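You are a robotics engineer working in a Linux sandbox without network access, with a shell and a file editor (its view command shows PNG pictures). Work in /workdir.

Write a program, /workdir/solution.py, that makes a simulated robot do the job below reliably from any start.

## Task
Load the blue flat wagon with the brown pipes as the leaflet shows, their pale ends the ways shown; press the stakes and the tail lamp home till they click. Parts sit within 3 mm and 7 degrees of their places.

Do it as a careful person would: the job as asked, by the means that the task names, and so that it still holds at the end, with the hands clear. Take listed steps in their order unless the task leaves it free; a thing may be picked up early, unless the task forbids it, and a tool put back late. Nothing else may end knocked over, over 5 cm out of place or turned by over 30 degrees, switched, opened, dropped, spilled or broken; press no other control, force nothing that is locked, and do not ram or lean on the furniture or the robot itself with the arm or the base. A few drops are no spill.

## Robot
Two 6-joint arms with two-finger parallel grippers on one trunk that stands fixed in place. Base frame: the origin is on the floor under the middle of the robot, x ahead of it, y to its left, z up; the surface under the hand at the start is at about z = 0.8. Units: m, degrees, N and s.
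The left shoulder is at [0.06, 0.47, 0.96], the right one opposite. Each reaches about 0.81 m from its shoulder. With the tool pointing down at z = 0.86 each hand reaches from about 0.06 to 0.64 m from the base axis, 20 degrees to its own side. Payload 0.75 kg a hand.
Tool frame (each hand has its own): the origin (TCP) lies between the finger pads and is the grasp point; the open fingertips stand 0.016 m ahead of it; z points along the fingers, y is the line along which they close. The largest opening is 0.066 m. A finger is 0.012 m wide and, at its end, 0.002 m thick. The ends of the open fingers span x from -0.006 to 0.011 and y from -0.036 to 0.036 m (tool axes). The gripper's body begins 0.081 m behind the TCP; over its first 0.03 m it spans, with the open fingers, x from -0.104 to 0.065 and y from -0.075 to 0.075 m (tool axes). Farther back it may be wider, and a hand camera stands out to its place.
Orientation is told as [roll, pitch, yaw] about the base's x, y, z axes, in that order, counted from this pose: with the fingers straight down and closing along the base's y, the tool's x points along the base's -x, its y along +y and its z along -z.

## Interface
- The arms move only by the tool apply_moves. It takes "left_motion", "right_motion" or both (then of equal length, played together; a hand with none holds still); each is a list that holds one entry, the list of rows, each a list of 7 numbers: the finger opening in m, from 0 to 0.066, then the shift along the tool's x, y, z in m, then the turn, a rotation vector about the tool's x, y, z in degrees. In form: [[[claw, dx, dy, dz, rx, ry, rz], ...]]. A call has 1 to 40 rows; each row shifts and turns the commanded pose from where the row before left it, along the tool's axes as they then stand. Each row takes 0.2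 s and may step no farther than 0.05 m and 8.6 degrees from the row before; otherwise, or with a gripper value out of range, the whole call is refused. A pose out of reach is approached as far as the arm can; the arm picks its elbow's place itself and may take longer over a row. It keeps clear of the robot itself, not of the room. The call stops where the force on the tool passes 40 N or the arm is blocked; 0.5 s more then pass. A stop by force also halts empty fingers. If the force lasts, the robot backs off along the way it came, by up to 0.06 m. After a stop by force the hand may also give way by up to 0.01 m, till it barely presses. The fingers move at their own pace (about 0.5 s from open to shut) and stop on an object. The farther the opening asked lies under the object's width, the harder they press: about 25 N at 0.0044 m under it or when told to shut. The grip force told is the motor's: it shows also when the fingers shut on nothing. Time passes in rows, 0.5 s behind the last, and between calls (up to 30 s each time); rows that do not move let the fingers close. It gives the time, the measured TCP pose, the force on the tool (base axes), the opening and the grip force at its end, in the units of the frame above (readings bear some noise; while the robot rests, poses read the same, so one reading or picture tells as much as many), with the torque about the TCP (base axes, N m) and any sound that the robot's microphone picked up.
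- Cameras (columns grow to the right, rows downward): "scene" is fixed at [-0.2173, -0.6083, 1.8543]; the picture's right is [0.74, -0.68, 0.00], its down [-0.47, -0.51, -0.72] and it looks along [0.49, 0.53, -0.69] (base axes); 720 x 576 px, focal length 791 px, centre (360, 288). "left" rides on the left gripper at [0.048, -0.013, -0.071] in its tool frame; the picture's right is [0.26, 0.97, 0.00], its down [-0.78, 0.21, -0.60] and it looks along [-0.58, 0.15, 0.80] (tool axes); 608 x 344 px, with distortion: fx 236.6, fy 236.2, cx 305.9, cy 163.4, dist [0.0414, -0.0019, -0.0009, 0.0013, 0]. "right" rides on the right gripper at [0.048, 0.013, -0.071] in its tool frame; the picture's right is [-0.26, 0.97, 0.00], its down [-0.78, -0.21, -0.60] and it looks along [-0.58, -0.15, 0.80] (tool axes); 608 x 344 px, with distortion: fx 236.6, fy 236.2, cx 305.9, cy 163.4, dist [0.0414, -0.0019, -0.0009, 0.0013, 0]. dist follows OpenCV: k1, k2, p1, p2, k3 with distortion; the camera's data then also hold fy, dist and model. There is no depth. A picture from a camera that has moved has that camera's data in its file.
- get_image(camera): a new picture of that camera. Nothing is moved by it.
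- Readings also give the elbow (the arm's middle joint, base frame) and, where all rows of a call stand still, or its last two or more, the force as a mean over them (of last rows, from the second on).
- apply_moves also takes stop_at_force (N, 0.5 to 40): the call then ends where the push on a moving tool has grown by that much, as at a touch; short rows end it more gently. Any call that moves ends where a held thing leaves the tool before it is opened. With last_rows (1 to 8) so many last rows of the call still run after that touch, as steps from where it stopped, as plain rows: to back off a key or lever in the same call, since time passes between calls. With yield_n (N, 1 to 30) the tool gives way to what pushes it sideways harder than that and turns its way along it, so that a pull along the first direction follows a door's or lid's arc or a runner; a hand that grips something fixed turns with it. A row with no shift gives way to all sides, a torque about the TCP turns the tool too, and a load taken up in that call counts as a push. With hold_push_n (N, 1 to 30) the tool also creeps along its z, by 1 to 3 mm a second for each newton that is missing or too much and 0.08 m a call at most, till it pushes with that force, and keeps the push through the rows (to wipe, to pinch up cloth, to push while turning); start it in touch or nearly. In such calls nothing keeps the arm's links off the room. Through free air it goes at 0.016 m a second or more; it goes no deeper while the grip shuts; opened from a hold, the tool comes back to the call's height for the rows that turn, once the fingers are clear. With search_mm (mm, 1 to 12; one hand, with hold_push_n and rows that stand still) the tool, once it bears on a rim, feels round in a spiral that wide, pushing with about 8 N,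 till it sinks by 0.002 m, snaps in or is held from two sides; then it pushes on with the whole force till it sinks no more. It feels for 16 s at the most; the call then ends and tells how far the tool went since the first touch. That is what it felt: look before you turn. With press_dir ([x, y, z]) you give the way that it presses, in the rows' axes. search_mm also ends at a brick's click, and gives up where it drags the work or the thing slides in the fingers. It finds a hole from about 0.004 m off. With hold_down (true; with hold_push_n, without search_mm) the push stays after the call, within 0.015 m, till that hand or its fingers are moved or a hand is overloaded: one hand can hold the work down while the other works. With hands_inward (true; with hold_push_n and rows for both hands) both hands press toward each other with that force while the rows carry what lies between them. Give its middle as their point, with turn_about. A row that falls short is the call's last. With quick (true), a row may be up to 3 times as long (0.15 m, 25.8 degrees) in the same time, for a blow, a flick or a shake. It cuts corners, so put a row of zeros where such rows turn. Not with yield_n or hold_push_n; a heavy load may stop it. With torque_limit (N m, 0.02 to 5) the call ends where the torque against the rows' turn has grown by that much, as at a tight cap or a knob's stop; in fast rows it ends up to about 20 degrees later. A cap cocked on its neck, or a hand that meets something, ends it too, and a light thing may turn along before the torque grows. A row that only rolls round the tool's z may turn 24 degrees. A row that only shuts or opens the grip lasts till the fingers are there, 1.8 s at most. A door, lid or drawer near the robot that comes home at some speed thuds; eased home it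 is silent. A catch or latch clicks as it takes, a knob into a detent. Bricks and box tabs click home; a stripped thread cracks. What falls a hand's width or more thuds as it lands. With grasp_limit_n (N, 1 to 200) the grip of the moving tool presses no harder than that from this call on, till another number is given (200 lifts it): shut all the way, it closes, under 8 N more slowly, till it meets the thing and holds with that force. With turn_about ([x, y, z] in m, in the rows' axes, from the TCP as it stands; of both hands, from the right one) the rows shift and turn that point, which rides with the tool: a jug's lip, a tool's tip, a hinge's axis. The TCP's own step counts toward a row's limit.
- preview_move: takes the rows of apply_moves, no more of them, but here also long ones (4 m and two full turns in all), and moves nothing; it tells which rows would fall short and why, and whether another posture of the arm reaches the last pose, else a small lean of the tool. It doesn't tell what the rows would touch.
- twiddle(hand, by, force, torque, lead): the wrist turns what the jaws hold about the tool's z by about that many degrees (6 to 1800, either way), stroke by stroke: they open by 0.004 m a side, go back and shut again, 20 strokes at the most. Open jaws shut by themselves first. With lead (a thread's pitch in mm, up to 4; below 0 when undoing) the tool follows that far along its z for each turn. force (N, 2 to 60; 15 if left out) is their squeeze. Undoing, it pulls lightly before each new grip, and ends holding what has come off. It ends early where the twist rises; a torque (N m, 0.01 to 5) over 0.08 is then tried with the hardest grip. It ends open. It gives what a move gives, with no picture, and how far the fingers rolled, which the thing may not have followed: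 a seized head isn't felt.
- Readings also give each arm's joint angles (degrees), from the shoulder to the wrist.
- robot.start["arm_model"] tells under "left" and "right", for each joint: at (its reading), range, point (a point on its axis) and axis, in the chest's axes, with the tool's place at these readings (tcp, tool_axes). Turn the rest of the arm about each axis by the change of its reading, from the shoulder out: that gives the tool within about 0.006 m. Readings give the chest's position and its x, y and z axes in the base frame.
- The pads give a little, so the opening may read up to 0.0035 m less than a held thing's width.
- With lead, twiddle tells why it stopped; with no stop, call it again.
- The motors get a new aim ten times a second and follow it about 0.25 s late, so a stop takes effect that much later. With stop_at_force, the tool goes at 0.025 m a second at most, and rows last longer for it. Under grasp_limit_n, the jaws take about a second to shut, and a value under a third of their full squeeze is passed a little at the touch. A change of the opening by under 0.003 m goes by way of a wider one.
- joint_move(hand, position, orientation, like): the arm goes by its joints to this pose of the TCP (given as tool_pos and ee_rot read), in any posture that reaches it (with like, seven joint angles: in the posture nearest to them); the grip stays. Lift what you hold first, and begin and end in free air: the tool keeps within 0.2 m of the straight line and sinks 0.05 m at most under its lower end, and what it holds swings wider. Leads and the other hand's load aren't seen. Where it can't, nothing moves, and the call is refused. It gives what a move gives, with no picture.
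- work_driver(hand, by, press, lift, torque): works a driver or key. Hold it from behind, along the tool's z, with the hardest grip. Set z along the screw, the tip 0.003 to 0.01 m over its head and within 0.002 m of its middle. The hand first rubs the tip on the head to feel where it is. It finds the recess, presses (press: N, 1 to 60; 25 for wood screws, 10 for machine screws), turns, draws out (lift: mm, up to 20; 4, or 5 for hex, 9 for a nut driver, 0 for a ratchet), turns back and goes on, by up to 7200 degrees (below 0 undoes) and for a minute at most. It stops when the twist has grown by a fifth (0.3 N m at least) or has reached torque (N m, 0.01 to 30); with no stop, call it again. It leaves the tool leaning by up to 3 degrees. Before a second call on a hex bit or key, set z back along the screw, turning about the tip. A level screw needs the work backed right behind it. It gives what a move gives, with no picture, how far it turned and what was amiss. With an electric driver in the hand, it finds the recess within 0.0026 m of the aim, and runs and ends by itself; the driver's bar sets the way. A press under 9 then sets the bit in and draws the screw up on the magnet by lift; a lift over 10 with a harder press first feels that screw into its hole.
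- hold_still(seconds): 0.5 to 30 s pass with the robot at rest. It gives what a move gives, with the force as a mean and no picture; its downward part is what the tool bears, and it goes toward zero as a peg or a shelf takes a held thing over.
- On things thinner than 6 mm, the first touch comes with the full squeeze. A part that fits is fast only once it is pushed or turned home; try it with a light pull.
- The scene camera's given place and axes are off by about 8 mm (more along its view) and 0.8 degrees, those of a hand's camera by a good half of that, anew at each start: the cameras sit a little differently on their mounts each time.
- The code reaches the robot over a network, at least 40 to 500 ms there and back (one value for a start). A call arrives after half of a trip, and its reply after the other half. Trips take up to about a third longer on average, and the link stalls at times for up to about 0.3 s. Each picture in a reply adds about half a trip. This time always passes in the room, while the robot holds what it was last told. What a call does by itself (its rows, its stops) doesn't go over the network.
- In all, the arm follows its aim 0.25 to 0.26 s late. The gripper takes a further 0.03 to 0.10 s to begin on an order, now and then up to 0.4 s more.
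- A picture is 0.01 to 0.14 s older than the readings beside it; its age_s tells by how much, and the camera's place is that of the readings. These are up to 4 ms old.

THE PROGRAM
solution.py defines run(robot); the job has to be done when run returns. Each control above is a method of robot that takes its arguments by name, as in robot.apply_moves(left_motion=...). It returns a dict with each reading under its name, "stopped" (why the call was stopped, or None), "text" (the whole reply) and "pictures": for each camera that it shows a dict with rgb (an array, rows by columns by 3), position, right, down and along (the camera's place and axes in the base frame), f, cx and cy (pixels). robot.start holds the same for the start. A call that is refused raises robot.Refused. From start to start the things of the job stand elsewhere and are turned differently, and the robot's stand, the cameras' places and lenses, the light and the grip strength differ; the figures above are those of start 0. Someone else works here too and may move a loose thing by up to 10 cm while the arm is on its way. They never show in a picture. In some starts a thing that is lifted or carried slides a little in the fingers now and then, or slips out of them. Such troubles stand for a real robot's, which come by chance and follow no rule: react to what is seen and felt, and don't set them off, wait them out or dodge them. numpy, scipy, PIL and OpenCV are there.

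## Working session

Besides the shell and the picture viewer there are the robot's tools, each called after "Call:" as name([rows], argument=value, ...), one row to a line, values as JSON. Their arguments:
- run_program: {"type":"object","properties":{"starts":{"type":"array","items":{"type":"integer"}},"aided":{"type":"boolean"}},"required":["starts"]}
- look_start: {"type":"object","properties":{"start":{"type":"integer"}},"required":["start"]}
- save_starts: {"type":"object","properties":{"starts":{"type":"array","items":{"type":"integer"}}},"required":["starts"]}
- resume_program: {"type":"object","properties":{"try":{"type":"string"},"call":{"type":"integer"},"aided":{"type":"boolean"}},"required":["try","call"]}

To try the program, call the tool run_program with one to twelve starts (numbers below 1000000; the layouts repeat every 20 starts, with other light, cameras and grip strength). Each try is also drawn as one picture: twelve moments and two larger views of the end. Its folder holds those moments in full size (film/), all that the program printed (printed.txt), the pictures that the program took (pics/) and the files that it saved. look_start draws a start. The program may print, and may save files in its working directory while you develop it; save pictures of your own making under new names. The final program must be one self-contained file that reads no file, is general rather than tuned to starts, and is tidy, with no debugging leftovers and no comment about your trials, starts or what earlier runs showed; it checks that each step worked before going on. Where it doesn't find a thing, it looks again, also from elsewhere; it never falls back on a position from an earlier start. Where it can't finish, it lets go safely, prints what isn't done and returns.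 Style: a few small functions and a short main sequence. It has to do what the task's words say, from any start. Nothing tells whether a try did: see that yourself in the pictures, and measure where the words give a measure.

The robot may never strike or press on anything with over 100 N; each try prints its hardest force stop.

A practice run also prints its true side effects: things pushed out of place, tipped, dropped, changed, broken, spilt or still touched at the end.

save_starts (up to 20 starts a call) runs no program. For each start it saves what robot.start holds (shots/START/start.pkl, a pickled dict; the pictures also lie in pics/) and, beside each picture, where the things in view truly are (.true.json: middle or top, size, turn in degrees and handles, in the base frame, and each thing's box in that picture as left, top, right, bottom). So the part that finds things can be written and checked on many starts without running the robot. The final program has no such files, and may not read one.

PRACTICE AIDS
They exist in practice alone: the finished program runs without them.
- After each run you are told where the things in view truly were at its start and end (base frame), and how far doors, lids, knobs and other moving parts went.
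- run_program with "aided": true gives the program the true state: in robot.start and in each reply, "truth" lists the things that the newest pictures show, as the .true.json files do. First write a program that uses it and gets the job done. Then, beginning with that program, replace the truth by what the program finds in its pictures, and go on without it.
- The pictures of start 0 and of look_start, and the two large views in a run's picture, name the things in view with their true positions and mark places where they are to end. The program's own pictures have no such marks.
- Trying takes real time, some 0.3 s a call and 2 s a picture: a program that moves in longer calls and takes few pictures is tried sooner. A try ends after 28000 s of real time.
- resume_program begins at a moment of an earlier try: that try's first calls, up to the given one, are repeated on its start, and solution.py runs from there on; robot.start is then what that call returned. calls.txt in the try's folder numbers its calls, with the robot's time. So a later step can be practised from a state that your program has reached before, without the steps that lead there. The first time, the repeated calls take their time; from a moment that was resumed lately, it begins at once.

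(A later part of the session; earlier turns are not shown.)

```bash
cd /workdir && cat src/f_*.py src/g_*.py
```

```text
# ---------------------------------------------------------------- moving among things

def clearance(arm, q, solids, opening=None):
    """The least gap between solids and the arm with what it holds."""
    centres, radii = arm.body(q, opening or max(arm.opening, arm.width))
    if arm.load:
        load = arm.load.balls()
        centres = np.concatenate([centres, moved(arm.tool(q), load[:, :3])], -2)
        radii = np.r_[radii, load[:, 3]]
    return np.minimum((distance(centres, solids, 70.0) - radii).min(-1), 28)


def between(arm, start, end, step=5.0):
    """Joint readings on the way to `end`, so close that no part of the hand skips a step."""
    tools = arm.tool(np.linspace(start, end, 6))
    change = untwist(inv(tools[:-1]) @ tools[1:])
    length = (norm(change[:, :3]) + 2.5 * norm(change[:, 3:])).sum()
    return np.linspace(start, end, int(length / step) + 2)[1:]


def straight(arm, start, end, step=4.0):
    """Joint readings that take the tool along a straight line."""
    change = untwist(inv(start) @ end)
    count = int((norm(change[:3]) + 2 * norm(change[3:])) / step) + 1
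    return arm.solve(start @ twist(np.outer(np.arange(1, count + 1) / count, change)))


def branch_out(arm, goal, is_free):
    """Grows ways from both ends, first straight up and then ever more at random, until they meet."""
    trees, chance = ([[arm.q]], [[goal]]), np.random.default_rng(0)
    for attempt in range(1200):
        own, other = trees[attempt % 2], trees[1 - attempt % 2]
        slack, wildness = min(attempt / 700, 0.6), np.clip((attempt - 8) / 30, 0, 1)
        branch = own[int(len(own) * chance.random() ** (0.6 * wildness + 1e-6))]
        step, turn = wildness * chance.normal(size=(2, 3))
        step = unit(Z + 1.5 * step) * (35 + 30 * wildness * chance.uniform(-1, 1))
        via = arm.solve(shift(*step) @ arm.tool(branch[-1]) @ twist((0, 0, 0, *(7 * turn))))
        if not np.isnan(via[0]) and is_free(branch[-1], via, slack):
            own.append(branch + [via])
            for mate in (other[-1], min(other, key=lambda way: norm(way[-1] - via))):
                if is_free(via, mate[-1], slack):
                    return (own[-1] + mate[::-1])[::-1 if attempt % 2 else 1], slack
    raise Setback("there is no free way")


def route(arm, goal, solids, margin):
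    """Joint readings on a way that keeps clear of solids, less so only near its ends."""
    ends = np.array([arm.q, goal])
    end_gaps, end_places = clearance(arm, ends, solids) - 1.5, arm.tool(ends)[:, :3, 3]

    def is_free(start, end, slack):
        path = between(arm, start, end)
        for q in (path[::-6], path):
            wanted = np.minimum(margin, (end_gaps + 0.15 * norm(arm.tool(q)[:, None, :3, 3] - end_places)).min(1))
            if (clearance(arm, q, solids) < wanted - slack * np.maximum(wanted, 3)).any():
                return False
        return True

    stops, slack = ([arm.q, goal], 0) if is_free(arm.q, goal, 0) else branch_out(arm, goal, is_free)
    legs = []
    while len(stops) > 1:
        far = next(k for k in range(len(stops) - 1, 0, -1) if k == 1 or is_free(stops[0], stops[k], slack))
        legs.append(between(arm, stops[0], stops[far]))
        stops = stops[far:]
    note("route", len(legs), slack) if slack > 0.1 else None  # DBG
    return legs


def travel(arm, goal, solids, margin=16.0):
    """Moves to joint readings, slowly where things are near."""
    if np.isnan(goal[0]):
        raise Setback("the place is out of reach")
    rows = []
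    for path in route(arm, goal, solids, margin):
        gaps, index = clearance(arm, path, solids), -1
        while index < len(path) - 1:
            ahead = gaps[max(index - 4, 0):index + 10].min()
            index += int(np.clip(min(ahead / 4, (len(path) - index) / 2, len(rows) + 2), 1, 7))
            rows.append(path[index])
    arm.follow(np.array(rows))


def viewpoints(arm, target, ranges, solids, margin=16.0):
    """Joint readings from which the camera has a point in the clear part of its picture."""
    length, heading, tilt, roll = combinations(ranges, np.arange(0, 360, 30), (4, 16, 28, 40, 52), np.arange(0, 360, 20))
    eye = arm.mount[:3, 3]
    sight = shift(*eye) @ spin("z", 15 * arm.side) @ spin("y", -20)
    tool = (shift(*target) @ spin("z", heading) @ spin("y", 180 - tilt) @ spin("z", roll)
            @ shift(z=-length) @ inv(sight))
    q = arm.solve(tool)
    usable = ~np.isnan(q[:, 0]) & (abs(q[:, 3]) < 70) & (abs(q[:, 5]) < 150) & (q[:, 4] > 20) & (q[:, 2] > 32)
    q, tilt = q[usable], tilt[usable]
    free = clearance(arm, q, solids) >= margin
    return q[free], tilt[free]


def look_at(arm, target, length, solids, margin=16.0):
    """A picture of a point, taken from about `length` away and as steeply as the arm can."""
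    q, tilt = viewpoints(arm, target, length, solids, margin)
    if not len(q):
        raise Setback("there is no room to look")
    travel(arm, q[np.argmin(tilt + 0.1 * norm(q - arm.q) + 0.1 * abs(q[:, 3]))], solids, margin)
    return arm.look()


def rest(arm, solids):
    """Draws the arm back to its own side."""
    goal = joints(arm.side, shift(210, 70 * arm.side, 130) @ spin("y", 180))
    if norm(goal - arm.q) > 5:
        travel(arm, goal, solids)


def find_wagon(arm, other):
    """The arm's first sighting of the wagon, from where it starts or from further places."""
    views = []
    known = other.errors[:2] - other.shoulder[:2] if other.sightings else None
    for x, y, lean in ((None, None, None), (270, 100, 15), (270, 40, 25), (300, 160, 0), (250, -20, 10)):
        if x is not None:
            goal = joints(arm.side, shift(*((x, y - 130 * (arm.side + 1) / 2, 1080) - arm.shoulder)) @ spin("y", 180 - lean))
            arm.follow(between(arm, arm.q, goal, 25))
        views.append(arm.look())
        if len(views) < 2:
            continue
        arm.find_fingers(views)
        for view in views[::-1]:
            arm.locate(view)
            fit = search_wagon(view, (500, 100), 250) if known is None else search_wagon(view, -known, 70)
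            if fit:
                arm.errors[:2] -= fit.pose[:2, 3]
                seen = inv(view.pose) @ fit.pose
                arm.locate(view)
                fit.pose = view.pose @ seen
                arm.calibrate(view, fit)
                return views
    raise Setback(f"the {arm.name} camera does not find the wagon")


def calibrate(arm, views, solids, count):
    """Looks at the wagon from postures as unlike as can be; returns the pictures."""
    for number in range(count):
        ranges = (300,) if number == 0 else (220, 280) if number < 3 else (150, 200, 260)
        q, tilt = viewpoints(arm, (0, -15, DECK), ranges, solids, 27 if number < 3 else 20)
        if not len(q):
            continue
        used = np.array([sighting[0] for sighting in arm.sightings])
        novelty = norm((q[:, None] - used) * (3, 1.5, 1, 1, 1, 0.6)).min(1)
        choice = np.argmax(np.minimum(novelty, 25 + 20 * number) - 0.8 * tilt - 0.1 * norm(q - arm.q))
        travel(arm, q[choice], solids, 20)
        view = arm.look()
        views.append(view)
        fit = search_wagon(view, (0, 0), 36) if number < 3 else fit_wagon(view, WAGON, (5, 5, 5, 2, 2, 2))
        if fit:
            fit = fit_wagon(view, WAGON + [LEAFLET], (20, 20, 20, 5, 5, 5), fit.pose, FINE)
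            note("wagon", untwist(fit.pose), fit.support, fit.share)  # DBG
            if fit.support > 60 and fit.share > 0.35:
                arm.calibrate(view, fit)
    return views



# ---------------------------------------------------------------- knowing where the parts are

LOOKOUTS = [(-125, -70), (-125, 60), (-135, 200), (-135, 340), (80, 30), (80, -80), (-115, -226), (25, -226)]
FURTHER_LOOKOUTS = [(-140, 470), (-70, -130), (90, -180), (-60, 150), (70, 110), (-50, -300), (70, -290)]
UNSEEN_PARTS = box((-200, 110), (-320, 560), (0, 82))


class Bench:
    """The two arms, and the parts as far as they are known."""

    def __init__(self, robot):
        self.left, self.right = self.arms = Arm(robot, "left"), Arm(robot, "right")
        self.loose, self.loaded = [], []

    def missing(self, kind):
        return kind.count - sum(part.kind is kind for part in self.loose + self.loaded)

    def solids(self, without=None):
        parts = [part for part in self.loose + self.loaded if part is not without]
        return FIXTURES + WAGON + [solid for part in parts for solid in part.solids()]

    def make_room(self, arm=None):
        """Draws back all arms but one."""
        for other in self.arms:
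            if other is not arm:
                rest(other, self.solids())

    def look_at(self, spots, length):
        """Colour maps of spots on the board, each from the arm on its side."""
        maps = []
        for x, y in sorted(spots, key=lambda spot: spot[1] < -150):
            arm = self.right if y < -150 else self.left
            self.make_room(arm)
            with contextlib.suppress(Setback):
                view = look_at(arm, (x, y, 0), length, self.solids() + [UNSEEN_PARTS])
                maps.append(ColourMap(view, arm.tint, self.solids()))
        return maps

    def search(self, maps):
        """Adds the missing parts that the pictures show."""
        ground = np.stack(combinations(np.arange(-195, 150, 3), np.arange(-330, 560, 3), 0), -1)
        ground = ground[distance(ground + 5 * Z, FIXTURES + WAGON) > 0]
        for colours, part in itertools.product(maps, self.loose + self.loaded):
            colours.erase(part.balls()[:, :3], part.balls()[:, 3])
        for kind in filter(self.missing, KINDS if maps else ()):
            self.loose += search_parts(maps, kind, self.missing(kind), ground, self.solids())

    def find_missing(self, near):
        """Looks for missing parts, first around a point, then all over the board and from closer by."""
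        spots, maps = sorted(LOOKOUTS + FURTHER_LOOKOUTS, key=lambda spot: norm(spot - near[:2])), []
        for length, some in itertools.product((230, 175), (spots[:4], spots[4:9], spots[9:])):
            if any(map(self.missing, KINDS)):
                maps += self.look_at(some, length)
                self.search(maps)

    def get_bearings(self):
        """Each arm finds the wagon, learns its own errors and looks over its side of the board."""
        for arm in self.arms:
            arm.take_command()
        maps = []
        for arm, other, count in ((self.left, self.right, 8), (self.right, self.left, 6)):
            rest(other, self.solids() + [UNSEEN_PARTS] if other.sightings else [])
            views = calibrate(arm, find_wagon(arm, other), self.solids() + [UNSEEN_PARTS], count)
            for view in views:
                arm.locate(view)
            arm.tint = board_tint(views)
            maps += [ColourMap(view, arm.tint, self.solids()) for view in views]
            maps += self.look_at([spot for spot in LOOKOUTS if (spot[1] < -150) == (arm is self.right)], 230)
        self.search(maps)
        self.find_missing(np.array((-130, 400)))
```

```bash
cd /workdir && cat src/h_*.py src/j_*.py src/x_*.py
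```

```text
# ---------------------------------------------------------------- choosing how to hold a part

OUT_OF_REACH, AWKWARD = 1e3, 12.0
JOINT_RESERVE = np.array([3, 4, 7, 3, 4, 4])


def hold_costs(arm, kind):
    """What speaks against each hold: the part far off balance, hidden from the camera or near the palm."""
    palm = arm.balls[arm.balls[:, 4] == 0]
    gap = (distance(moved(inv(kind.holds), palm[:, :3]), kind.solids, 60.0) - palm[:, 3]).min(1)
    pads = (inv(kind.holds) @ PADS)[:, :3, 3]
    sight = moved(kind.holds, kind.balls[[0, -1], :3]) - arm.mount[:3, 3]
    bearing = np.degrees(np.arctan2(-sight[..., 0], sight[..., 2]))
    hidden = np.clip(abs(bearing - 15) - 6, 0, 12).min(1) * (kind is STAKE)
    return OUT_OF_REACH * (gap < 4) + 0.03 * abs(pads[:, 0]) + 0.3 * abs(pads[:, 2]) + 0.5 * hidden


def reach_costs(arm, part, solids, holds, leeway=0.0):
    """For each hold, how awkward it is to have a part at its place, and its best pose there."""
    poses = part.pose @ part.kind.turns
    tools = poses[:, None] @ inv(holds)
    tilt = np.degrees(np.arccos(np.clip(-tools[..., 2, 2], -1, 1)))
    costs, usable = np.where(tilt < 70, np.square(tilt / 45), np.nan), tilt < 70
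    crowding = np.zeros(usable.shape)
    reserve = np.clip(np.r_[10 - arm.balls[:, 2], np.full(11, 200)] / 30, 0, 8)
    for stage, tool in enumerate((tools, shift(z=part.rise()) @ tools, tools @ shift(z=-15), tools @ shift(z=-32))):
        q = arm.solve(tool[usable], JOINT_RESERVE * (1 - 0.6 * (len(holds) == 1)))
        usable[usable] = reached = ~np.isnan(q[:, 0])
        q = q[reached]
        centres, radii = arm.body(q, part.opening())
        gaps = distance(centres, solids, 60.0) - radii - reserve
        strain = np.square(np.maximum(60 - q[:, 2], 0) / 15) + np.square(np.maximum(30 - q[:, 4], 0) / 12)
        costs[usable] += (strain + np.square(q[:, 3] / 70) + np.square(q[:, 5] / 150)) / 2 * (stage < 2)
        crowding[usable] = np.maximum(crowding[usable], np.exp(-np.minimum(gaps, 20) / 2).sum(1) / 2)
        usable[usable] = gaps.min(1) > 0.3 - leeway
    costs = np.where(usable, costs + crowding, OUT_OF_REACH)
    return costs.min(0), poses[costs.argmin(0)]


def reaches(arms, part, solids):
    return [reach_costs(arm, part, solids, part.kind.holds) for arm in arms]


@dataclass(eq=False)
class Move:
    """One arm takes a part, which it thinks of as being at `source`, and puts it at `target`."""
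    cost: float
    arm: Arm
    part: Part
    hold: np.ndarray
    source: np.ndarray
    target: Part


def best_move(arms, part, picks, target, places):
    moves = []
    for arm, (pick, sources), (place, _) in zip(arms, picks, places):
        costs = pick + place + hold_costs(arm, part.kind)
        best = costs.argmin()
        moves.append(Move(costs[best], arm, part, part.kind.holds[best], sources[best], target))
    return min(moves, key=lambda move: move.cost)


def layovers(kind, solids):
    """Free places where a part can be put down and taken up anew."""
    x, y, yaw = combinations(range(-170, -84, 14), [*range(-120, 71, 14), 420, 500], (0, 30, 60, 90, 120, 150))
    fitting = {STAKE: yaw < 0, PIPE: yaw == 90, SADDLE: yaw >= 0, LAMP: yaw == 0}[kind]
    poses = (shift(x, y) @ spin("z", yaw) @ kind.rests[kind is PIPE])[fitting]
    if kind is PIPE:
        poses = np.concatenate([shift(*np.transpose(CRADLES), 16) @ spin("z", 90), poses])
    centres = moved(poses, kind.balls[:, :3])
    gaps = (distance(centres, [s for s in solids if s.pose[2, 3] + s.extent[2] > 10.5]) - kind.balls[:, 3]).min(1)
    free = (gaps > 10) & (centres[..., 0] - kind.balls[:, 3] > BOARD[0][0]).all(1)
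    chosen = []
    for pose in poses[free][np.argsort(-np.minimum(gaps[free], 22), kind="stable")]:
        if all(norm((pose - other)[:3, 3]) + 60 * norm((pose - other)[:3, 0]) > 45 for other in chosen):
            chosen.append(pose)
    return [Part(kind, pose @ turn) for pose in chosen[:8] for turn in HALF_TURN[:1 + (kind is PIPE)]]


def slanting_holds(kind):
    """Holds at the very end of a part that do not meet it squarely, and how unsure each is."""
    if kind is PIPE:
        place, yaw, lean, flip = combinations((-71, 56), range(-20, 21, 10), range(-60, 61, 5), (0, 180))
        return shift(3.6, 0, 15) @ spin("z", flip) @ spin("y", lean) @ spin("z", yaw) @ shift(x=-place), np.square(yaw / 8)
    yaw, roll, lean, flip = combinations(range(-60, 61, 10), range(-25, 26, 5), range(-45, 46, 5), (0, 180))
    tools = shift(x=38) @ spin("z", yaw + flip) @ spin("x", roll) @ spin("y", 180 + lean) @ shift(-3.6, 0, -13)
    tips = np.stack(combinations((-1.1, 8.4), (-11, 11), 16), -1)
    tools = shift(z=-4 - moved(tools, tips)[..., 2].min(1)) @ tools
    return inv(tools), np.square(yaw / 30) + np.square(roll / 9)


def dig_out(bench, part):
    """Moves into the open for a part that is hemmed in, brushing its neighbours if need be."""
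    kind, solids, moves = part.kind, bench.solids(part), []
    for arm in bench.arms:
        holds, doubts = slanting_holds(kind) if kind in (PIPE, SADDLE) else (kind.holds, hold_costs(arm, kind))
        picks, sources = reach_costs(arm, part, solids, holds, 4.5)
        good = np.argsort(picks + doubts)[:20]
        for spot in layovers(kind, solids):
            costs = (picks + doubts)[good] + reach_costs(arm, spot, solids, holds[good])[0]
            best = good[costs.argmin()]
            moves.append(Move(costs.min(), arm, part, holds[best], sources[best], spot))
    return moves


def plan(bench, parts, home, coming=()):
    """The first move of the cheapest way to bring one of the parts home, by a layover if need be.

    `coming` are the parts that will be on the wagon by the time this one goes there.
    """
    arms, kind = bench.arms, home.kind
    extra = [solid for part in coming for solid in part.solids()]
    at_home = reaches(arms, home, bench.solids(parts[0] if len(parts) == 1 else None) + extra)
    moves = [best_move(arms, part, reaches(arms, part, bench.solids(part) + extra), home, at_home) for part in parts]
    best = min(moves, key=lambda move: move.cost)
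    least = best.cost
    if least > AWKWARD:
        at_parts = [reaches(arms, part, bench.solids(part)) for part in parts]
        solids = bench.solids(parts[0] if len(parts) == 1 else None)
        spots = layovers(kind, solids)
        if kind is PIPE and home.pose[0, 3] > 0 and not coming:
            spots.append(Part(kind, shift(x=-2 * home.pose[0, 3]) @ home.pose))
        for spot in spots:
            at_spot = reaches(arms, spot, solids)
            second = best_move(arms, spot, reaches(arms, spot, solids + extra) if coming else at_spot, home, at_home)
            for part, at_part in zip(parts, at_parts):
                first = best_move(arms, part, at_part, spot, at_spot)
                if first.cost + second.cost + 3 < least:
                    least, best = first.cost + second.cost + 3, first
    if least >= OUT_OF_REACH:
        best = min([best] + [move for part in parts for move in dig_out(bench, part)], key=lambda move: move.cost)
        least = best.cost
    note("plan", kind.name, best.arm.name, least, best.target is home, (inv(best.hold) @ PADS)[:3, 3], best.source[:3, 3], best.target.pose[:3, 3], inv(best.hold)[:3, 1])  # DBG
    if least >= OUT_OF_REACH:
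        raise Setback(f"no {kind.name} can be brought to its place")
    return best


def leaflet():
    """The parts at their places on the wagon, in the order of the leaflet's steps."""
    steps = [Part(STAKE, shift(x, y, STAKE_TOP - 40) @ UPRIGHT) for x, y in SOCKETS]
    for layer, pale_way in enumerate((-90, 90, -90)):
        height = 67.6 + 26.6 * layer
        steps += [Part(PIPE, shift(x, 0, height) @ spin("z", pale_way)) for x in (19, -19)]
        if layer < 2:
            steps += [Part(SADDLE, shift(0, y, height + 16.5)) for y in (-42, 42)]
    return steps + [Part(LAMP, shift(*PIN, DECK + 13) @ UPRIGHT)]


# ---------------------------------------------------------------- the job

def is_in_place(part, home):
    """Whether a part sits well within the job's limits of 3 mm and 7 degrees."""
    offset = part.pose - home.pose
    return abs(offset[1, 3]) < 2.0 or part.kind is not PIPE


def carry(bench, move):
    """Makes a move and returns the part as it then lies; after a mishap the hand is freed first."""
    arm = move.arm
    bench.make_room(arm)
    try:
        take(bench, move)
        put(bench, arm, move.target)
    except Setback:
        free_hand(bench, move)
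        raise
    return inspect(bench, arm, move.target)


def free_hand(bench, move):
    """Puts back what the hand still holds and takes the hand up out of the way."""
    arm, kind = move.arm, move.part.kind
    if arm.load and is_holding(arm, kind):
        glide(arm, shift(z=max(STAKE_TOP + 18 - (arm.tool() @ arm.load.pose)[2, 3], 0)) @ arm.tool())
        for place in [Part(kind, move.source)] + layovers(kind, bench.solids()):
            with contextlib.suppress(Setback):
                put(bench, arm, place)
                break
    if arm.opening == 0:
        release(arm, move.part)


def hemmed_in(bench, steps):
    """The loose parts that would be hard to take once the wagon is loaded."""
    load = [solid for step in steps for solid in step.solids()]
    return [part for part in bench.loose if part.kind is not STAKE
            and min(costs.min() for costs, _ in reaches(bench.arms, part, bench.solids(part) + load)) > AWKWARD / 2]


def clear_away(bench, steps):
    """Moves parts that the load would hem in into the open."""
    waiting = hemmed_in(bench, steps)
    for _ in range(16):
        if not waiting:
            break
        part, others = waiting.pop(0), list(bench.loose)
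        last = max(index for index, step in enumerate(steps) if step.kind is part.kind)
        try:
            move = plan(bench, [part], steps[last], steps[:last])
            if move.target is not steps[last]:
                bench.loose += filter(None, [carry(bench, move)])
        except Setback as setback:
            print(setback)
            note("SETBACK", str(setback))  # DBG
        bench.find_missing(part.pose[:3, 3])
        waiting += [part for part in hemmed_in(bench, steps) if part not in others]


def bring_home(bench, home):
    """Brings a part to its place on the wagon, however many moves that takes."""
    last_seen = home.pose[:3, 3]
    for _ in range(8):
        bench.find_missing(last_seen)
        parts = [part for part in bench.loose if part.kind is home.kind]
        if not parts:
            raise Setback(f"no {home.kind.name} is to be found")
        move = plan(bench, [part for part in parts if part.is_on_wagon()][:1] or parts, home)
        last_seen = move.source[:3, 3]
        try:
            part = carry(bench, move)
        except Setback as setback:
            print(setback)
            note("SETBACK", str(setback))  # DBG
            continue
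        if move.target is home and is_in_place(part, home):
            return bench.loaded.append(home)
        bench.loose += filter(None, [part])
    raise Setback(f"a {home.kind.name} could not be put in place")


def run(robot):
    robot = Spy(robot)  # DBG
    bench, steps = Bench(robot), leaflet()
    try:
        bench.get_bearings()
        clear_away(bench, steps)
        for home in steps:
            bring_home(bench, home)
    except (Setback, robot.Refused) as problem:
        left_over = ", ".join(step.kind.name for step in steps if step not in bench.loaded)
        print(f"Not finished: {problem}. Still to go on the wagon: {left_over}.")
    with contextlib.suppress(Setback, robot.Refused):
        bench.make_room()
    print(round(robot.t), robot.n, round(time.process_time()))  # DBG
# ---------------------------------------------------------------- development only
import pickle, time, traceback
NOTES = []
LOGFILE = None
CURRENT = {}
def fmt(x):
    if isinstance(x, (np.ndarray, list, tuple)) and np.asarray(x).dtype != object and np.asarray(x).dtype.kind in 'fi':
        return '[' + ' '.join('%.2f' % v for v in np.ravel(x)) + ']'
    return '%.2f' % x if isinstance(x, (float, np.floating)) else str(x)
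def note(kind, *a):
    global LOGFILE
    if LOGFILE is None: LOGFILE = open('log.txt', 'w'); CURRENT['pkl'] = open('notes.pkl', 'wb')
    rb = CURRENT.get('robot')
    if kind == 'view':
        v = a[1]; v.number = rb.n
        rec = (kind, a[0], dict(rgb=v.rgb, q=v.q, width=v.width, pose=v.pose, n=rb.n, truth=rb.truth, **v.lens)); a = (a[0], v.pose[:3, 3], v.pose[:3, 2])
    else: rec = (kind, *a)
    try: pickle.dump(rec, CURRENT['pkl']); CURRENT['pkl'].flush()
    except Exception: pass
    if kind not in ('mount', 'overlay') and (kind != 'follow' or a[-1]):
        LOGFILE.write('%d %.0f %s %s\n' % (rb.n if rb else 0, rb.t if rb else 0, kind, ' '.join(fmt(x) for x in a))); LOGFILE.flush()
class Spy:
    def __init__(self, robot):
        self.robot, self.start, self.Refused, self.n, self.t, self.truth = robot, robot.start, robot.Refused, 0, 0, robot.start.get('truth')
        CURRENT['robot'] = self
    def __getattr__(self, name):
        def call(**k):
            r = getattr(self.robot, name)(**k); self.n += 1; self.t = r.get('time', self.t); self.truth = r.get('truth', self.truth)
            odd = {key: v for key, v in r.items() if not key.startswith(('left', 'right', 'chest')) and key not in ('text', 'pictures', 'truth', 'time') and v}
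            if odd: note('reply', name, odd, [l for l in r['text'].split('\n') if not l.startswith(('left_', 'right_', 'chest', 'time', 'left joints', 'right joints'))])
            return r
        return call
```

```bash
cd /workdir && cat src/i_*.py
```

```text
# ---------------------------------------------------------------- taking and placing

IN_PADS = np.array([1, 0, 1, 0, 1, 0])


def glide(arm, *tools, step=4.0, touching=False):
    """Takes the tool through poses along straight lines."""
    legs = [straight(arm, start, end, step) for start, end in zip((arm.tool(), *tools), tools)]
    arm.follow(np.vstack(legs), touching)


def is_holding(arm, kind):
    return kind.width - 4.5 < arm.width < kind.width + 7 and arm.opening == 0


def watch(arm, part, tool, solids):
    """A picture of a part from near the place where the fingers go in."""
    travelling, view, options = arm.opening, copy.deepcopy(arm.last_view), []
    for opening, back, lift in itertools.product((WIDE_OPEN, part.opening()), (90, 60, 32), (0, 35, 80)):
        view.q, view.width = arm.solve(shift(z=lift) @ tool @ shift(z=-back)), opening
        if not np.isnan(view.q[0]) and min(clearance(arm, view.q, solids + part.solids(), width)
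                                           for width in (opening, travelling)) > 5:
            arm.locate(view)
            options.append((part.edges(view, solids, np.eye(4))[1] - 0.004 * (lift + abs(back - 80)), view.q, opening))
    if not options:
        return look_at(arm, part.pose[:3, 3], (150, 190, 230), solids + part.solids())
    _, q, opening = max(options, key=lambda option: option[0])
    travel(arm, q, solids + part.solids())
    arm.grip(opening)
    return arm.look()


def take(bench, move):
    """Looks at the part from close by, grips it and lifts it."""
    arm, kind, solids = move.arm, move.part.kind, bench.solids(move.part)
    part = Part(kind, move.source)
    view = watch(arm, part, part.pose @ inv(move.hold), solids)
    bench.loose.remove(move.part)
    fit = fit_part([view], part, shift(*part.pose[:3, 3]), (2.5, 2.5, 0.7, 0.7, 0.7, 2.5), solids)
    note("before", kind.name, (fit.pose - part.pose)[:3, 3], fit.share, fit.seen)  # DBG
    note("overlay", view.number, kind.name, fit.pose, None)  # DBG
    if fit.share < 0.4:
        raise Setback(f"the {kind.name} is not where it was")
    part.pose = move.source = fit.pose
    tool = part.pose @ inv(move.hold)
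    arm.grip(part.opening())
    travel(arm, arm.solve(tool @ shift(z=-32)), solids + part.solids(), 8)
    glide(arm, tool @ shift(z=-26), tool @ shift(z=-1.5))
    for _ in range(4):
        if norm((arm.tool() @ PADS - tool @ PADS)[:3, 3]) > 1.2:
            glide(arm, tool)
    arm.grip(0)
    note("gripped", arm.width, (arm.tool() @ PADS - tool @ PADS)[:3, 3], arm.force)  # DBG
    if not is_holding(arm, kind):
        raise Setback(f"the fingers did not get the {kind.name}")
    offset = untwist(inv(arm.tool() @ PADS) @ part.pose @ inv(move.hold) @ PADS)
    arm.hold = PADS @ twist(offset * IN_PADS) @ inv(PADS) @ move.hold
    arm.load = Part(kind, arm.hold)
    glide(arm, shift(z=part.rise()) @ arm.tool(), step=6)
    note("lifted", arm.width, arm.force)  # DBG


def see_load(arm, view, solids):
    """Fits the load's pose in the fingers, allowing that it may have slid."""
    kind, tool = arm.load.kind, arm.tool(view.q)
    arm.locate(view, [arm.side])

    def fit_from(slide, spread):
        part = Part(kind, tool @ PADS @ twist(slide) @ inv(PADS) @ arm.hold)
        return fit_part([view], part, tool @ PADS, spread, solids)

    def merit(fit):
        return fit.support * (1 - 0.25 / max(fit.share, 1e-3))

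    fit = fit_from(np.zeros(6), (1, 0.3, 1, 0.4, 1.5, 0.4))
    slid = max((fit_from((x, 0, z, 0, turn, 0), (3, 0.3, 3, 0.4, 6, 0.4))
                for x, z, turn in itertools.product((0, -6, 6), (0, -6, 6), (0, -10, 10))), key=merit)
    show = lambda f: untwist(inv(PADS) @ inv(tool) @ f.pose @ inv(arm.hold) @ PADS)[::2]  # DBG
    note("inhand", show(fit), fit.share, fit.seen, merit(fit), "slid", show(slid), slid.share, merit(slid))  # DBG
    if merit(slid) > merit(fit) + 5:
        fit, arm.hold = slid, inv(tool) @ slid.pose
    arm.load.pose = inv(tool) @ fit.pose
    arm.locate(view)
    return Part(kind, fit.pose)


def see_wagon(bench, view, part):
    """Where the wagon seems to be in a picture that also shows a part."""
    stakes = [other for other in bench.loaded if other.kind is STAKE]
    fit = fit_wagon(view, bench.solids() + part.solids(), (1, 1, 1, 0.3, 0.3, 0.3), blurs=FINE, stakes=stakes)
    note("local", untwist(fit.pose), fit.support, fit.share)  # DBG
    note("overlay", view.number, part.kind.name, part.pose, fit.pose)  # DBG
    return fit.pose


def sight(bench, arm, target):
    """Sees the load in the fingers; returns the pose it is to get, as it seems from here."""
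    if not is_holding(arm, target.kind):
        raise Setback(f"the {target.kind.name} has slipped out of the fingers")
    view = arm.look()
    held = see_load(arm, view, bench.solids())
    return see_wagon(bench, view, held) @ target.pose


def hover(bench, arm, target):
    """Brings the load over its place; returns that place, turned as suits the hand."""
    (cost,), (pose,) = reach_costs(arm, target, bench.solids(), arm.load.pose[None], 2.5)
    if cost >= OUT_OF_REACH:
        raise Setback(f"the {target.kind.name} does not sit right in the fingers")
    travel(arm, arm.solve(shift(z=target.rise()) @ pose @ inv(arm.load.pose)), bench.solids())
    return Part(target.kind, pose)


def miss(arm, goal):
    """How far the load is from a pose, with the height taken at its higher end."""
    ends = arm.load.kind.balls[[0, -1], :3]
    offsets = moved(arm.tool() @ arm.load.pose, ends) - moved(goal, ends)
    return np.r_[offsets[:, :2].mean(0), offsets[:, 2].max()]


def lower(arm, goal, *heights, step=2.0, touching=True):
    glide(arm, *[shift(z=height) @ goal @ inv(arm.load.pose) for height in heights], step=step, touching=touching)
    note("lower", heights, miss(arm, goal), arm.force)  # DBG
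    return miss(arm, goal)


def first_contact(target):
    """How far above its place on the wagon a part meets what it has to go into or over."""
    return {PIPE: 7.0, SADDLE: STAKE_TOP + 4 - target.pose[2, 3]}.get(target.kind, SOCKET_TOP - DECK - 0.5)


def seat(arm, goal):
    """Takes the load the rest of the way down; tells whether it is home."""
    if arm.load.kind is PIPE:
        return abs(miss(arm, goal)[1]) < 1.2
    if arm.load.kind is SADDLE:
        return lower(arm, goal, 3, -1.5)[2] < 4
    for height in (-1, -4, -7, -11):
        if not arm.has_clicked and miss(arm, goal)[2] < 7.5:
            lower(arm, goal, height)
    return arm.has_clicked


def set_in(bench, arm, target):
    """Sets the load in at its place on the wagon, trying a little aside where it does not go in."""
    gate, scatter = first_contact(target), np.random.default_rng(len(bench.loaded))
    goal, arm.has_clicked = sight(bench, arm, target), False
    for attempt in range(14):
        lower(arm, goal, gate + 7, step=3, touching=False)
        x, y, yaw = scatter.normal(size=3) * np.clip(0.25 * (attempt - 1), 0, 0.9)
        goal = sight(bench, arm, target)
        goal = shift(*goal[:3, 3] + (x, y, 0)) @ spin("z", 0.5 * yaw) @ shift(*-goal[:3, 3]) @ goal
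        if lower(arm, goal, gate + 4, gate - 8, step=1.2)[2] < gate - 3.5 and seat(arm, goal):
            return
    raise Setback(f"the {target.kind.name} does not go in")


def put(bench, arm, target):
    """Puts the load down and lets go of it."""
    target = hover(bench, arm, target)
    if target.is_on_wagon():
        set_in(bench, arm, target)
    else:
        lower(arm, target.pose, 10, -0.5)
    release(arm, target)


def release(arm, target):
    """Takes the pressure off, opens the fingers and backs away."""
    glide(arm, arm.tool(), touching=True)
    arm.grip(target.opening())
    arm.load = None
    glide(arm, arm.tool() @ shift(z=-32))


def inspect(bench, arm, target):
    """The part that was just put down as the camera finds it, or None if it is not there."""
    try:
        view = watch(arm, target, arm.tool() @ shift(z=32), bench.solids())
    except Setback:
        return target
    arm.grip(target.opening())
    fit = fit_part([view], target, shift(*target.pose[:3, 3]), (1.5, 3, 1.5, 1.5, 1.5, 1.5), bench.solids())
    wagon = see_wagon(bench, view, Part(target.kind, fit.pose)) if target.is_on_wagon() else np.eye(4)
    seen = inv(wagon) @ fit.pose
    note("inspect", target.kind.name, (seen - target.pose)[:3, 3], (seen - target.pose)[:3, 0] * 57, fit.share, fit.seen)  # DBG
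    if target.is_on_wagon():
        return Part(target.kind, seen) if fit.share > 0.4 and fit.seen > 0.25 else target
    return Part(target.kind, seen) if fit.share > 0.4 else None
```

```bash
cd /workdir && cat dev/lg.sh dev/ov.py tools/dv.py build.sh; ls dev tools runs
```

```text
#!/bin/bash
# lg.sh run [from] [to]: compact log
awk -v a=${2:-0} -v b=${3:-99999} '$1>=a && $1<=b' /workdir/runs/$1/log.txt | grep -Ev "${X:- (view|wagon|calibrated|search|fingers|settled|lifted) }" | sed -E "s/apply_moves \{'heard': '([a-z ]*)'\}.*/\1/; s/([0-9]\.[0-9])0\b/\1/g; s/\.0\b//g; s/\b0\././g; s/ None//; s/^([0-9]+) [0-9]+ /\1 /" | cut -c1-${W:-150}
import sys; sys.path.insert(0,'/workdir/tools'); sys.path.insert(0,'/workdir/dev')
from d2 import *
# ov.py run cols zoom [x0 y0 x1 y1] -- n n n
run=sys.argv[1]; cols=int(sys.argv[2]); k=float(sys.argv[3]); i=sys.argv.index('--'); bx=list(map(int,sys.argv[4:i])) or [0,0,608,344]
A,V,N=load(run); O={r[1]:r for r in N if r[0]=='overlay'}; ims=[]
for n in map(int,sys.argv[i+1:]):
    v=V[n]; v.pose=v.pose0; im=cv2.resize(v.rgb[:,:,::-1],None,fx=k,fy=k,interpolation=cv2.INTER_CUBIC)
    if n in O:
        _,_,name,pose,W=O[n]; p=Part(KN[name],pose); r=int(k>2.9)
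        dots(v,p.edges(v,[],np.eye(4))[0][:,:3],im,k,r=r)
        if W is not None: P=moved(W,WAGON_OUTLINE[:,:3]); dots(v,P[v.sees(P,WAGON+p.solids())],im,k,(255,0,255),r)
    ims.append(label(im[int(bx[1]*k):int(bx[3]*k),int(bx[0]*k):int(bx[2]*k)].copy(),n))
mont(ims,'/tmp/a.png',cols)
import sys,pickle,glob,os,time
sys.path.insert(0,'/workdir/tools')
from mont import mont
src=''.join(open(f).read() for f in sorted(glob.glob('/workdir/src/[a-w]_*.py')))
def note(*a): pass
exec(compile(src,'/tmp/lib_src.py','exec')); open('/tmp/lib_src.py','w').write(src)
np.set_printoptions(suppress=True,linewidth=200,precision=2)
Wm={0:(.492,.096),1:(.492,.096),4:(.492,.096),6:(.492,.096),7:(.492,.096),12:(.492,.096),18:(.492,.096),2:(.542,.146),15:(.542,.146),3:(.442,.096),5:(.442,.096),9:(.442,.096),10:(.442,.096),16:(.442,.096),8:(.542,.196),11:(.592,.096),13:(.542,.096),14:(.442,.146),19:(.442,.146),17:(.492,.146)}
def origin(s): return np.r_[Wm[s%20],.814]*1000
def notes(run):
    out=[]; f=open(f'/workdir/runs/{run}/notes.pkl','rb')
    while True:
        try: out.append(pickle.load(f))
        except EOFError: return out
class Stub:
    def __init__(s,n): s.start=pickle.load(open(f'/workdir/shots/{n%20}/start.pkl','rb'))
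def mkview(d):
    v=View(d,d['q'],d['width']); v.pose=d['pose']; v.n=d['n']; v.truth=d['truth']; return v
def load(run,final=True):
    """arms (with last calibration) and views {call number: view}"""
    s=int(run.split('start')[1]); A={h:Arm(Stub(s),h) for h in('left','right')}; V={}; N=notes(run)
    for r in N:
        if r[0]=='calibrated': A[r[1]].errors=r[2]
        if r[0]=='mount': A[r[1]].mount=r[2]
        if r[0]=='view':
            v=mkview(r[2]); v.arm=r[1]; V[v.n]=v; v.pose0=v.pose
    for v in V.values():
        A[v.arm].locate(v)
        if not final: v.pose=v.pose0
    return A,V,N
def dots(v,pts,im=None,k=2,col=(0,255,0),r=1):
    if im is None: im=cv2.resize(v.rgb[:,:,::-1],None,fx=k,fy=k,interpolation=cv2.INTER_CUBIC)
    for u in v.project(np.reshape(pts,(-1,3))):
        if abs(u).max()<3000: cv2.circle(im,tuple(((u+.5)*k-.5).round().astype(int).tolist()),r,col,-1)
    return im
def wire(v,solids,im=None,k=2,col=(0,255,0)):
    if im is None: im=cv2.resize(v.rgb[:,:,::-1],None,fx=k,fy=k,interpolation=cv2.INTER_CUBIC)
    for s in solids:
        L=[]; t=np.linspace(-1,1,24)
        if s.is_round:
            for z in(-1,1): L.append(np.c_[np.cos(t*np.pi),np.sin(t*np.pi),t*0+z])
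            for a,b in((1,0),(0,1),(-1,0),(0,-1)): L.append(np.c_[t*0+a,t*0+b,t])
        else:
            for i in range(3):
                for a in(-1,1):
                    for b in(-1,1): L.append(np.roll(np.c_[t,t*0+a,t*0+b],i,1))
        for l in L:
            P=moved(s.pose,l*s.half); c=(P-v.pose[:3,3])@v.pose[:3,:3]; P=P[(c[:,2]>10)&(norm(c[:,:2])<2*c[:,2])]
            if len(P)>1: cv2.polylines(im,[((v.project(P)+.5)*k-.5).round().astype(np.int32)],False,col,1)
    return im
def label(im,t): cv2.putText(im,str(t),(5,20),0,0.6,(0,255,255),2); return im
from truth import things
def true_parts(s,L=None):
    out=[]
    for t in (L or things(s%20)):
        k=t['name'].split()[-1]
        if k in('pipe','stake','saddle','lamp') and 'centre' in t: out.append((k,np.array(t['centre'])*1000-origin(s),t['yaw']+90*(k=='saddle'),t))
    return out
#!/bin/bash
# build.sh [experiment]: dev build; build.sh final: strips DBG lines
cd /workdir/src
if [ "$1" = final ]; then cat [a-w]_*.py | grep -v '# DBG$' > ../solution.py; else cat [a-w]_*.py x_dev.py $1 > ../solution.py; fi
python -m py_compile ../solution.py && wc -l ../solution.py
dev:
a1.py
a2.py
a3.py
a4.py
a5.py
a6.py
a7.py
base.py
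d1.py
d2.py
d3.py
d4.py
d5.py
d6.py
d7.py
d8.py
e1.py
e2.py
e3.py
f1.py
f2.py
k1.py
k2.py
kin.py
l1.py
l2.py
l3.py
lg.sh
lib.py
ov.py
p1.py
p2.py
p3.py
p4.py
p5.py
p6.py
plot.py
poses.pkl
poses0.pkl
poses1.pkl
s1.py
trk0.py
vis0.py

runs:
002_start2
003_start3
004_start19
004_start3
005_start3
006_start3
007_start0
007_start11
007_start13
007_start8
008_start0
008_start11
008_start13
008_start5
008_start8
009_start13
010_start3
011_start3
011_start4
012_start3
012_start4
013_start20
013_start21
013_start22
013_start23
013_start24
013_start26
013_start29
013_start31
013_start32
013_start33

tools:
dv.py
leaf.py
mont.py
sim.py
truth.py
```

```bash
cd /workdir && for r in 20 21 22 23 26 29 31 32 33; do echo "== $r"; grep -c . runs/013_start$r/log.txt; grep -E "SETBACK" runs/013_start$r/log.txt | cut -c1-90 | head -14; done
```

```text
== 20
1290
70 186 SETBACK the fingers did not get the saddle
93 246 SETBACK the fingers did not get the saddle
118 317 SETBACK the fingers did not get the saddle
135 384 SETBACK the saddle is not where it was
177 508 SETBACK the saddle is not where it was
203 592 SETBACK the saddle is not where it was
217 646 SETBACK the saddle is not where it was
230 696 SETBACK the saddle is not where it was
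244 750 SETBACK the saddle is not where it was
258 802 SETBACK the saddle is not where it was
272 856 SETBACK the saddle is not where it was
286 908 SETBACK the saddle is not where it was
300 961 SETBACK the saddle is not where it was
314 1014 SETBACK the saddle is not where it was
== 21
384
70 178 SETBACK the fingers did not get the saddle
84 229 SETBACK the saddle is not where it was
96 276 SETBACK the saddle is not where it was
351 803 SETBACK the saddle is not where it was
== 22
435
== 23
420
444 1028 SETBACK the fingers did not get the lamp
466 1082 SETBACK the fingers did not get the lamp
488 1138 SETBACK the fingers did not get the lamp
510 1197 SETBACK the fingers did not get the lamp
== 26
308
67 182 SETBACK the fingers did not get the saddle
90 252 SETBACK the fingers did not get the saddle
102 298 SETBACK no saddle can be brought to its place
254 617 SETBACK the fingers did not get the saddle
== 29
708
268 579 SETBACK the fingers did not get the saddle
281 609 SETBACK the saddle is not where it was
495 1034 SETBACK the pipe does not go in
560 1193 SETBACK the pipe does not go in
627 1338 SETBACK the pipe does not go in
== 31
479
270 621 SETBACK the saddle is not where it was
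== 32
632
66 189 SETBACK the fingers did not get the saddle
129 404 SETBACK the saddle is not where it was
512 1280 SETBACK the pipe does not go in
615 1554 SETBACK the pipe does not go in
667 1692 SETBACK the place is out of reach
== 33
424
58 145 SETBACK no pipe can be brought to its place
483 977 SETBACK the fingers did not get the pipe
```

```bash
cd /workdir && for r in 20 21 26 32; do echo "== $r"; dev/lg.sh 013_start$r 50 140 | grep -v found | head -24; done
```

```text
== 20
56 plan saddle left 10.96 False [36.02 -.45 7.73] [76.22 18.56 5.75] [-156 6 6] [-.74 .62 -.26]
59 before saddle [.2 -.17 -.11] .52 .65
67 gripped 0 [1.97 -2.87 7.22] [2.1 .6 7.8]
79 plan saddle right 19.23 False [40.79 -.18 9.1] [52.42 -82.45 6.12] [-156 20 6] [.58 -.69 -.42]
82 before saddle [-.34 .32 -.01] .54 1
90 gripped 0 [2.53 -1.01 5.57] [2.2 -.3 -1]
103 plan saddle left 18.15 False [35.5 -.54 8.52] [84.81 10.83 6.04] [-156 500 6] [-.72 .6 -.34]
107 before saddle [.1 .24 -.2] .5 .85
115 gripped 0 [2 1.42 .31] [1.9 0 2.1]
130 plan saddle left 22.01 False [39.31 1.87 8.51] [74.61 -68.76 6.24] [-156 6 6] [-.78 -.45 .42]
135 before saddle [1.23 1.77 -.1] .11 1
135 SETBACK the saddle is not where it was
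== 21
56 plan saddle left 9.79 False [37.9 1.81 6.96] [86.15 -43.79 6.35] [-142 -120 6] [.85 .49 -.17]
59 before saddle [-.42 .5 -.08] .58 .52
67 gripped 0 [1.41 1.47 3.88] [3.7 -3.6 -1]
80 plan saddle left 8.22 False [36.84 2.04 7.85] [91.03 -44.61 8.58] [-142 -120 6] [.48 .84 -.26]
84 before saddle [-.42 .71 -.36] .35 .48
84 SETBACK the saddle is not where it was
93 plan saddle left 8.18 False [36.84 2.04 7.85] [91.01 -44.71 8.63] [-142 -120 6] [.48 .84 -.26]
96 before saddle [-.61 1.88 -.44] .34 .48
96 SETBACK the saddle is not where it was
105 plan stake left 1.3 True [0 0 -0] [-142.54 138.6 41.61] [38 -42 92] [-0 1 0]
108 before stake [1.72 -1.34 -.78] .71 1
112 gripped 6.6 [1.17 -.18 .63] [-2.5 2.9 1.7]
115 inhand [1.41 -.17 1.71] .66 .86 36.1 slid [1.3 -.05 1.88] .66 36.58
115 local [0 .49 -.15 -.03 .04 .06] 76.24 .61
116 lower [18.1] [-.73 .91 15.65] [7.2 -5.8 0]
117 inhand [1.73 .57 .64] .63 .89 34.72 slid [1.44 .88 1.03] .63 35.07
117 local [.05 .41 -.07 .02 .03 .06] 75.43 .6
118 lower [15.1 3.1] [.2 .25 4.31] [1.3 -.8 2.1]
119 reply snap
119 lower [-1] [1.25 -.6 -1.42] [4.6 -3.4 6]
126 local [-.17 -.38 -.05 -0 -.06 .09] 106.91 .61
126 inspect stake [-.02 .06 -.22] [-.37 .36 -0] .75 .81
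126 plan stake left .36 True [-0 0 0] [-142.53 92.4 39.67] [38 42 92] [-0 1 0]
129 before stake [1.5 -2.27 -.25] .7 1
== 26
56 plan saddle right 11.83 False [38.97 -2.34 7.15] [72.72 -77.09 6.42] [-142 -120 6] [-.75 -.63 -.17]
58 before saddle [.32 -.32 -.28] .65 .58
64 gripped 0 [.8 -1.82 3.84] [3.2 2.7 -1.3]
79 plan saddle right 15.8 False [37.67 -2.79 7.76] [74.72 -71.27 6.83] [-142 -120 6] [.84 -.48 -.26]
82 before saddle [-.2 -.07 .78] .67 .95
87 gripped 0 [.97 1.34 2.19] [-4 -4.4 1.2]
102 plan saddle left 1001.35 True [-.61 0 3.45] [81.72 -66.69 5.59] [0 42 110.7] [-0 1 -0]
102 SETBACK no saddle can be brought to its place
102 plan stake left 1.34 True [0 0 -0] [-142.12 92.97 39.87] [38 -42 92] [-0 1 0]
105 before stake [.39 -.76 0] .58 1
112 gripped 6.6 [.6 .12 .58] [1.5 -2 -.4]
115 inhand [-.88 -.41 -.21] .6 .75 26.95 slid [.4 -1.53 -2.13] .61 27.87
115 local [.06 -.29 .21 -.17 .15 -.01] 94.01 .61
116 lower [18.1] [-.85 -1.88 17.76] [-5.3 3.8 -.8]
117 inhand [-.79 -.47 -.32] .59 .75 25.93 slid [.16 -1.3 -1.71] .6 26.98
117 local [.28 -.23 .11 -.15 .13 -0] 92.26 .59
118 lower [15.1 3.1] [1.27 .32 3.09] [.9 -1 1.1]
119 lower [-1] [1.02 -.26 .28] [4.7 -3.2 2]
120 reply snap
120 lower [-4] [1.41 -.64 -.72] [-.6 1.6 7.8]
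127 local [.42 -.88 .3 .01 .09 .14] 96.18 .55
127 inspect stake [-.18 .56 -.21] [.14 .57 -0] .76 .8
127 plan stake left .35 True [-0 0 0] [-141.71 231.29 40.27] [38 42 92] [-0 1 0]
130 before stake [1.69 -1.79 -.37] .7 1
== 32
56 plan saddle right 15.86 False [36.61 -2.41 5.36] [84.97 -100.54 5.95] [-142 -120 6] [-.87 .5 -0]
58 before saddle [-1.34 -.37 -.09] .46 .58
63 gripped 0 [1.7 .43 .48] [-1.7 -1.2 .8]
78 plan saddle left 21.68 False [40.17 -.14 7.63] [105.82 -90.39 4.8] [-170 500 6] [-.48 .84 .26]
82 before saddle [1.13 -1.68 -.03] .42 .91
90 gripped 12.6 [3.13 -.39 2.17] [7.8 -5.2 4.1]
91 route 3 .29
95 lower [10 -.5] [-1.92 -3.72 -1.51] [.8 .8 1.5]
102 inspect saddle [-1.21 -2.62 .48] [4.36 -.17 -.66] .36 .85
125 plan saddle left 4.57 False [39.56 1 6.01] [-101.31 253.91 5.9] [-156 500 6] [-.34 .94 -.09]
129 before saddle [5.98 1.77 .05] .07 .52
129 SETBACK the saddle is not where it was
137 plan stake left 1.27 True [0 0 -0] [-142.6 138.75 41.89] [38 -42 92] [-0 1 0]
139 before stake [-2.19 -.82 -.32] .61 1
```

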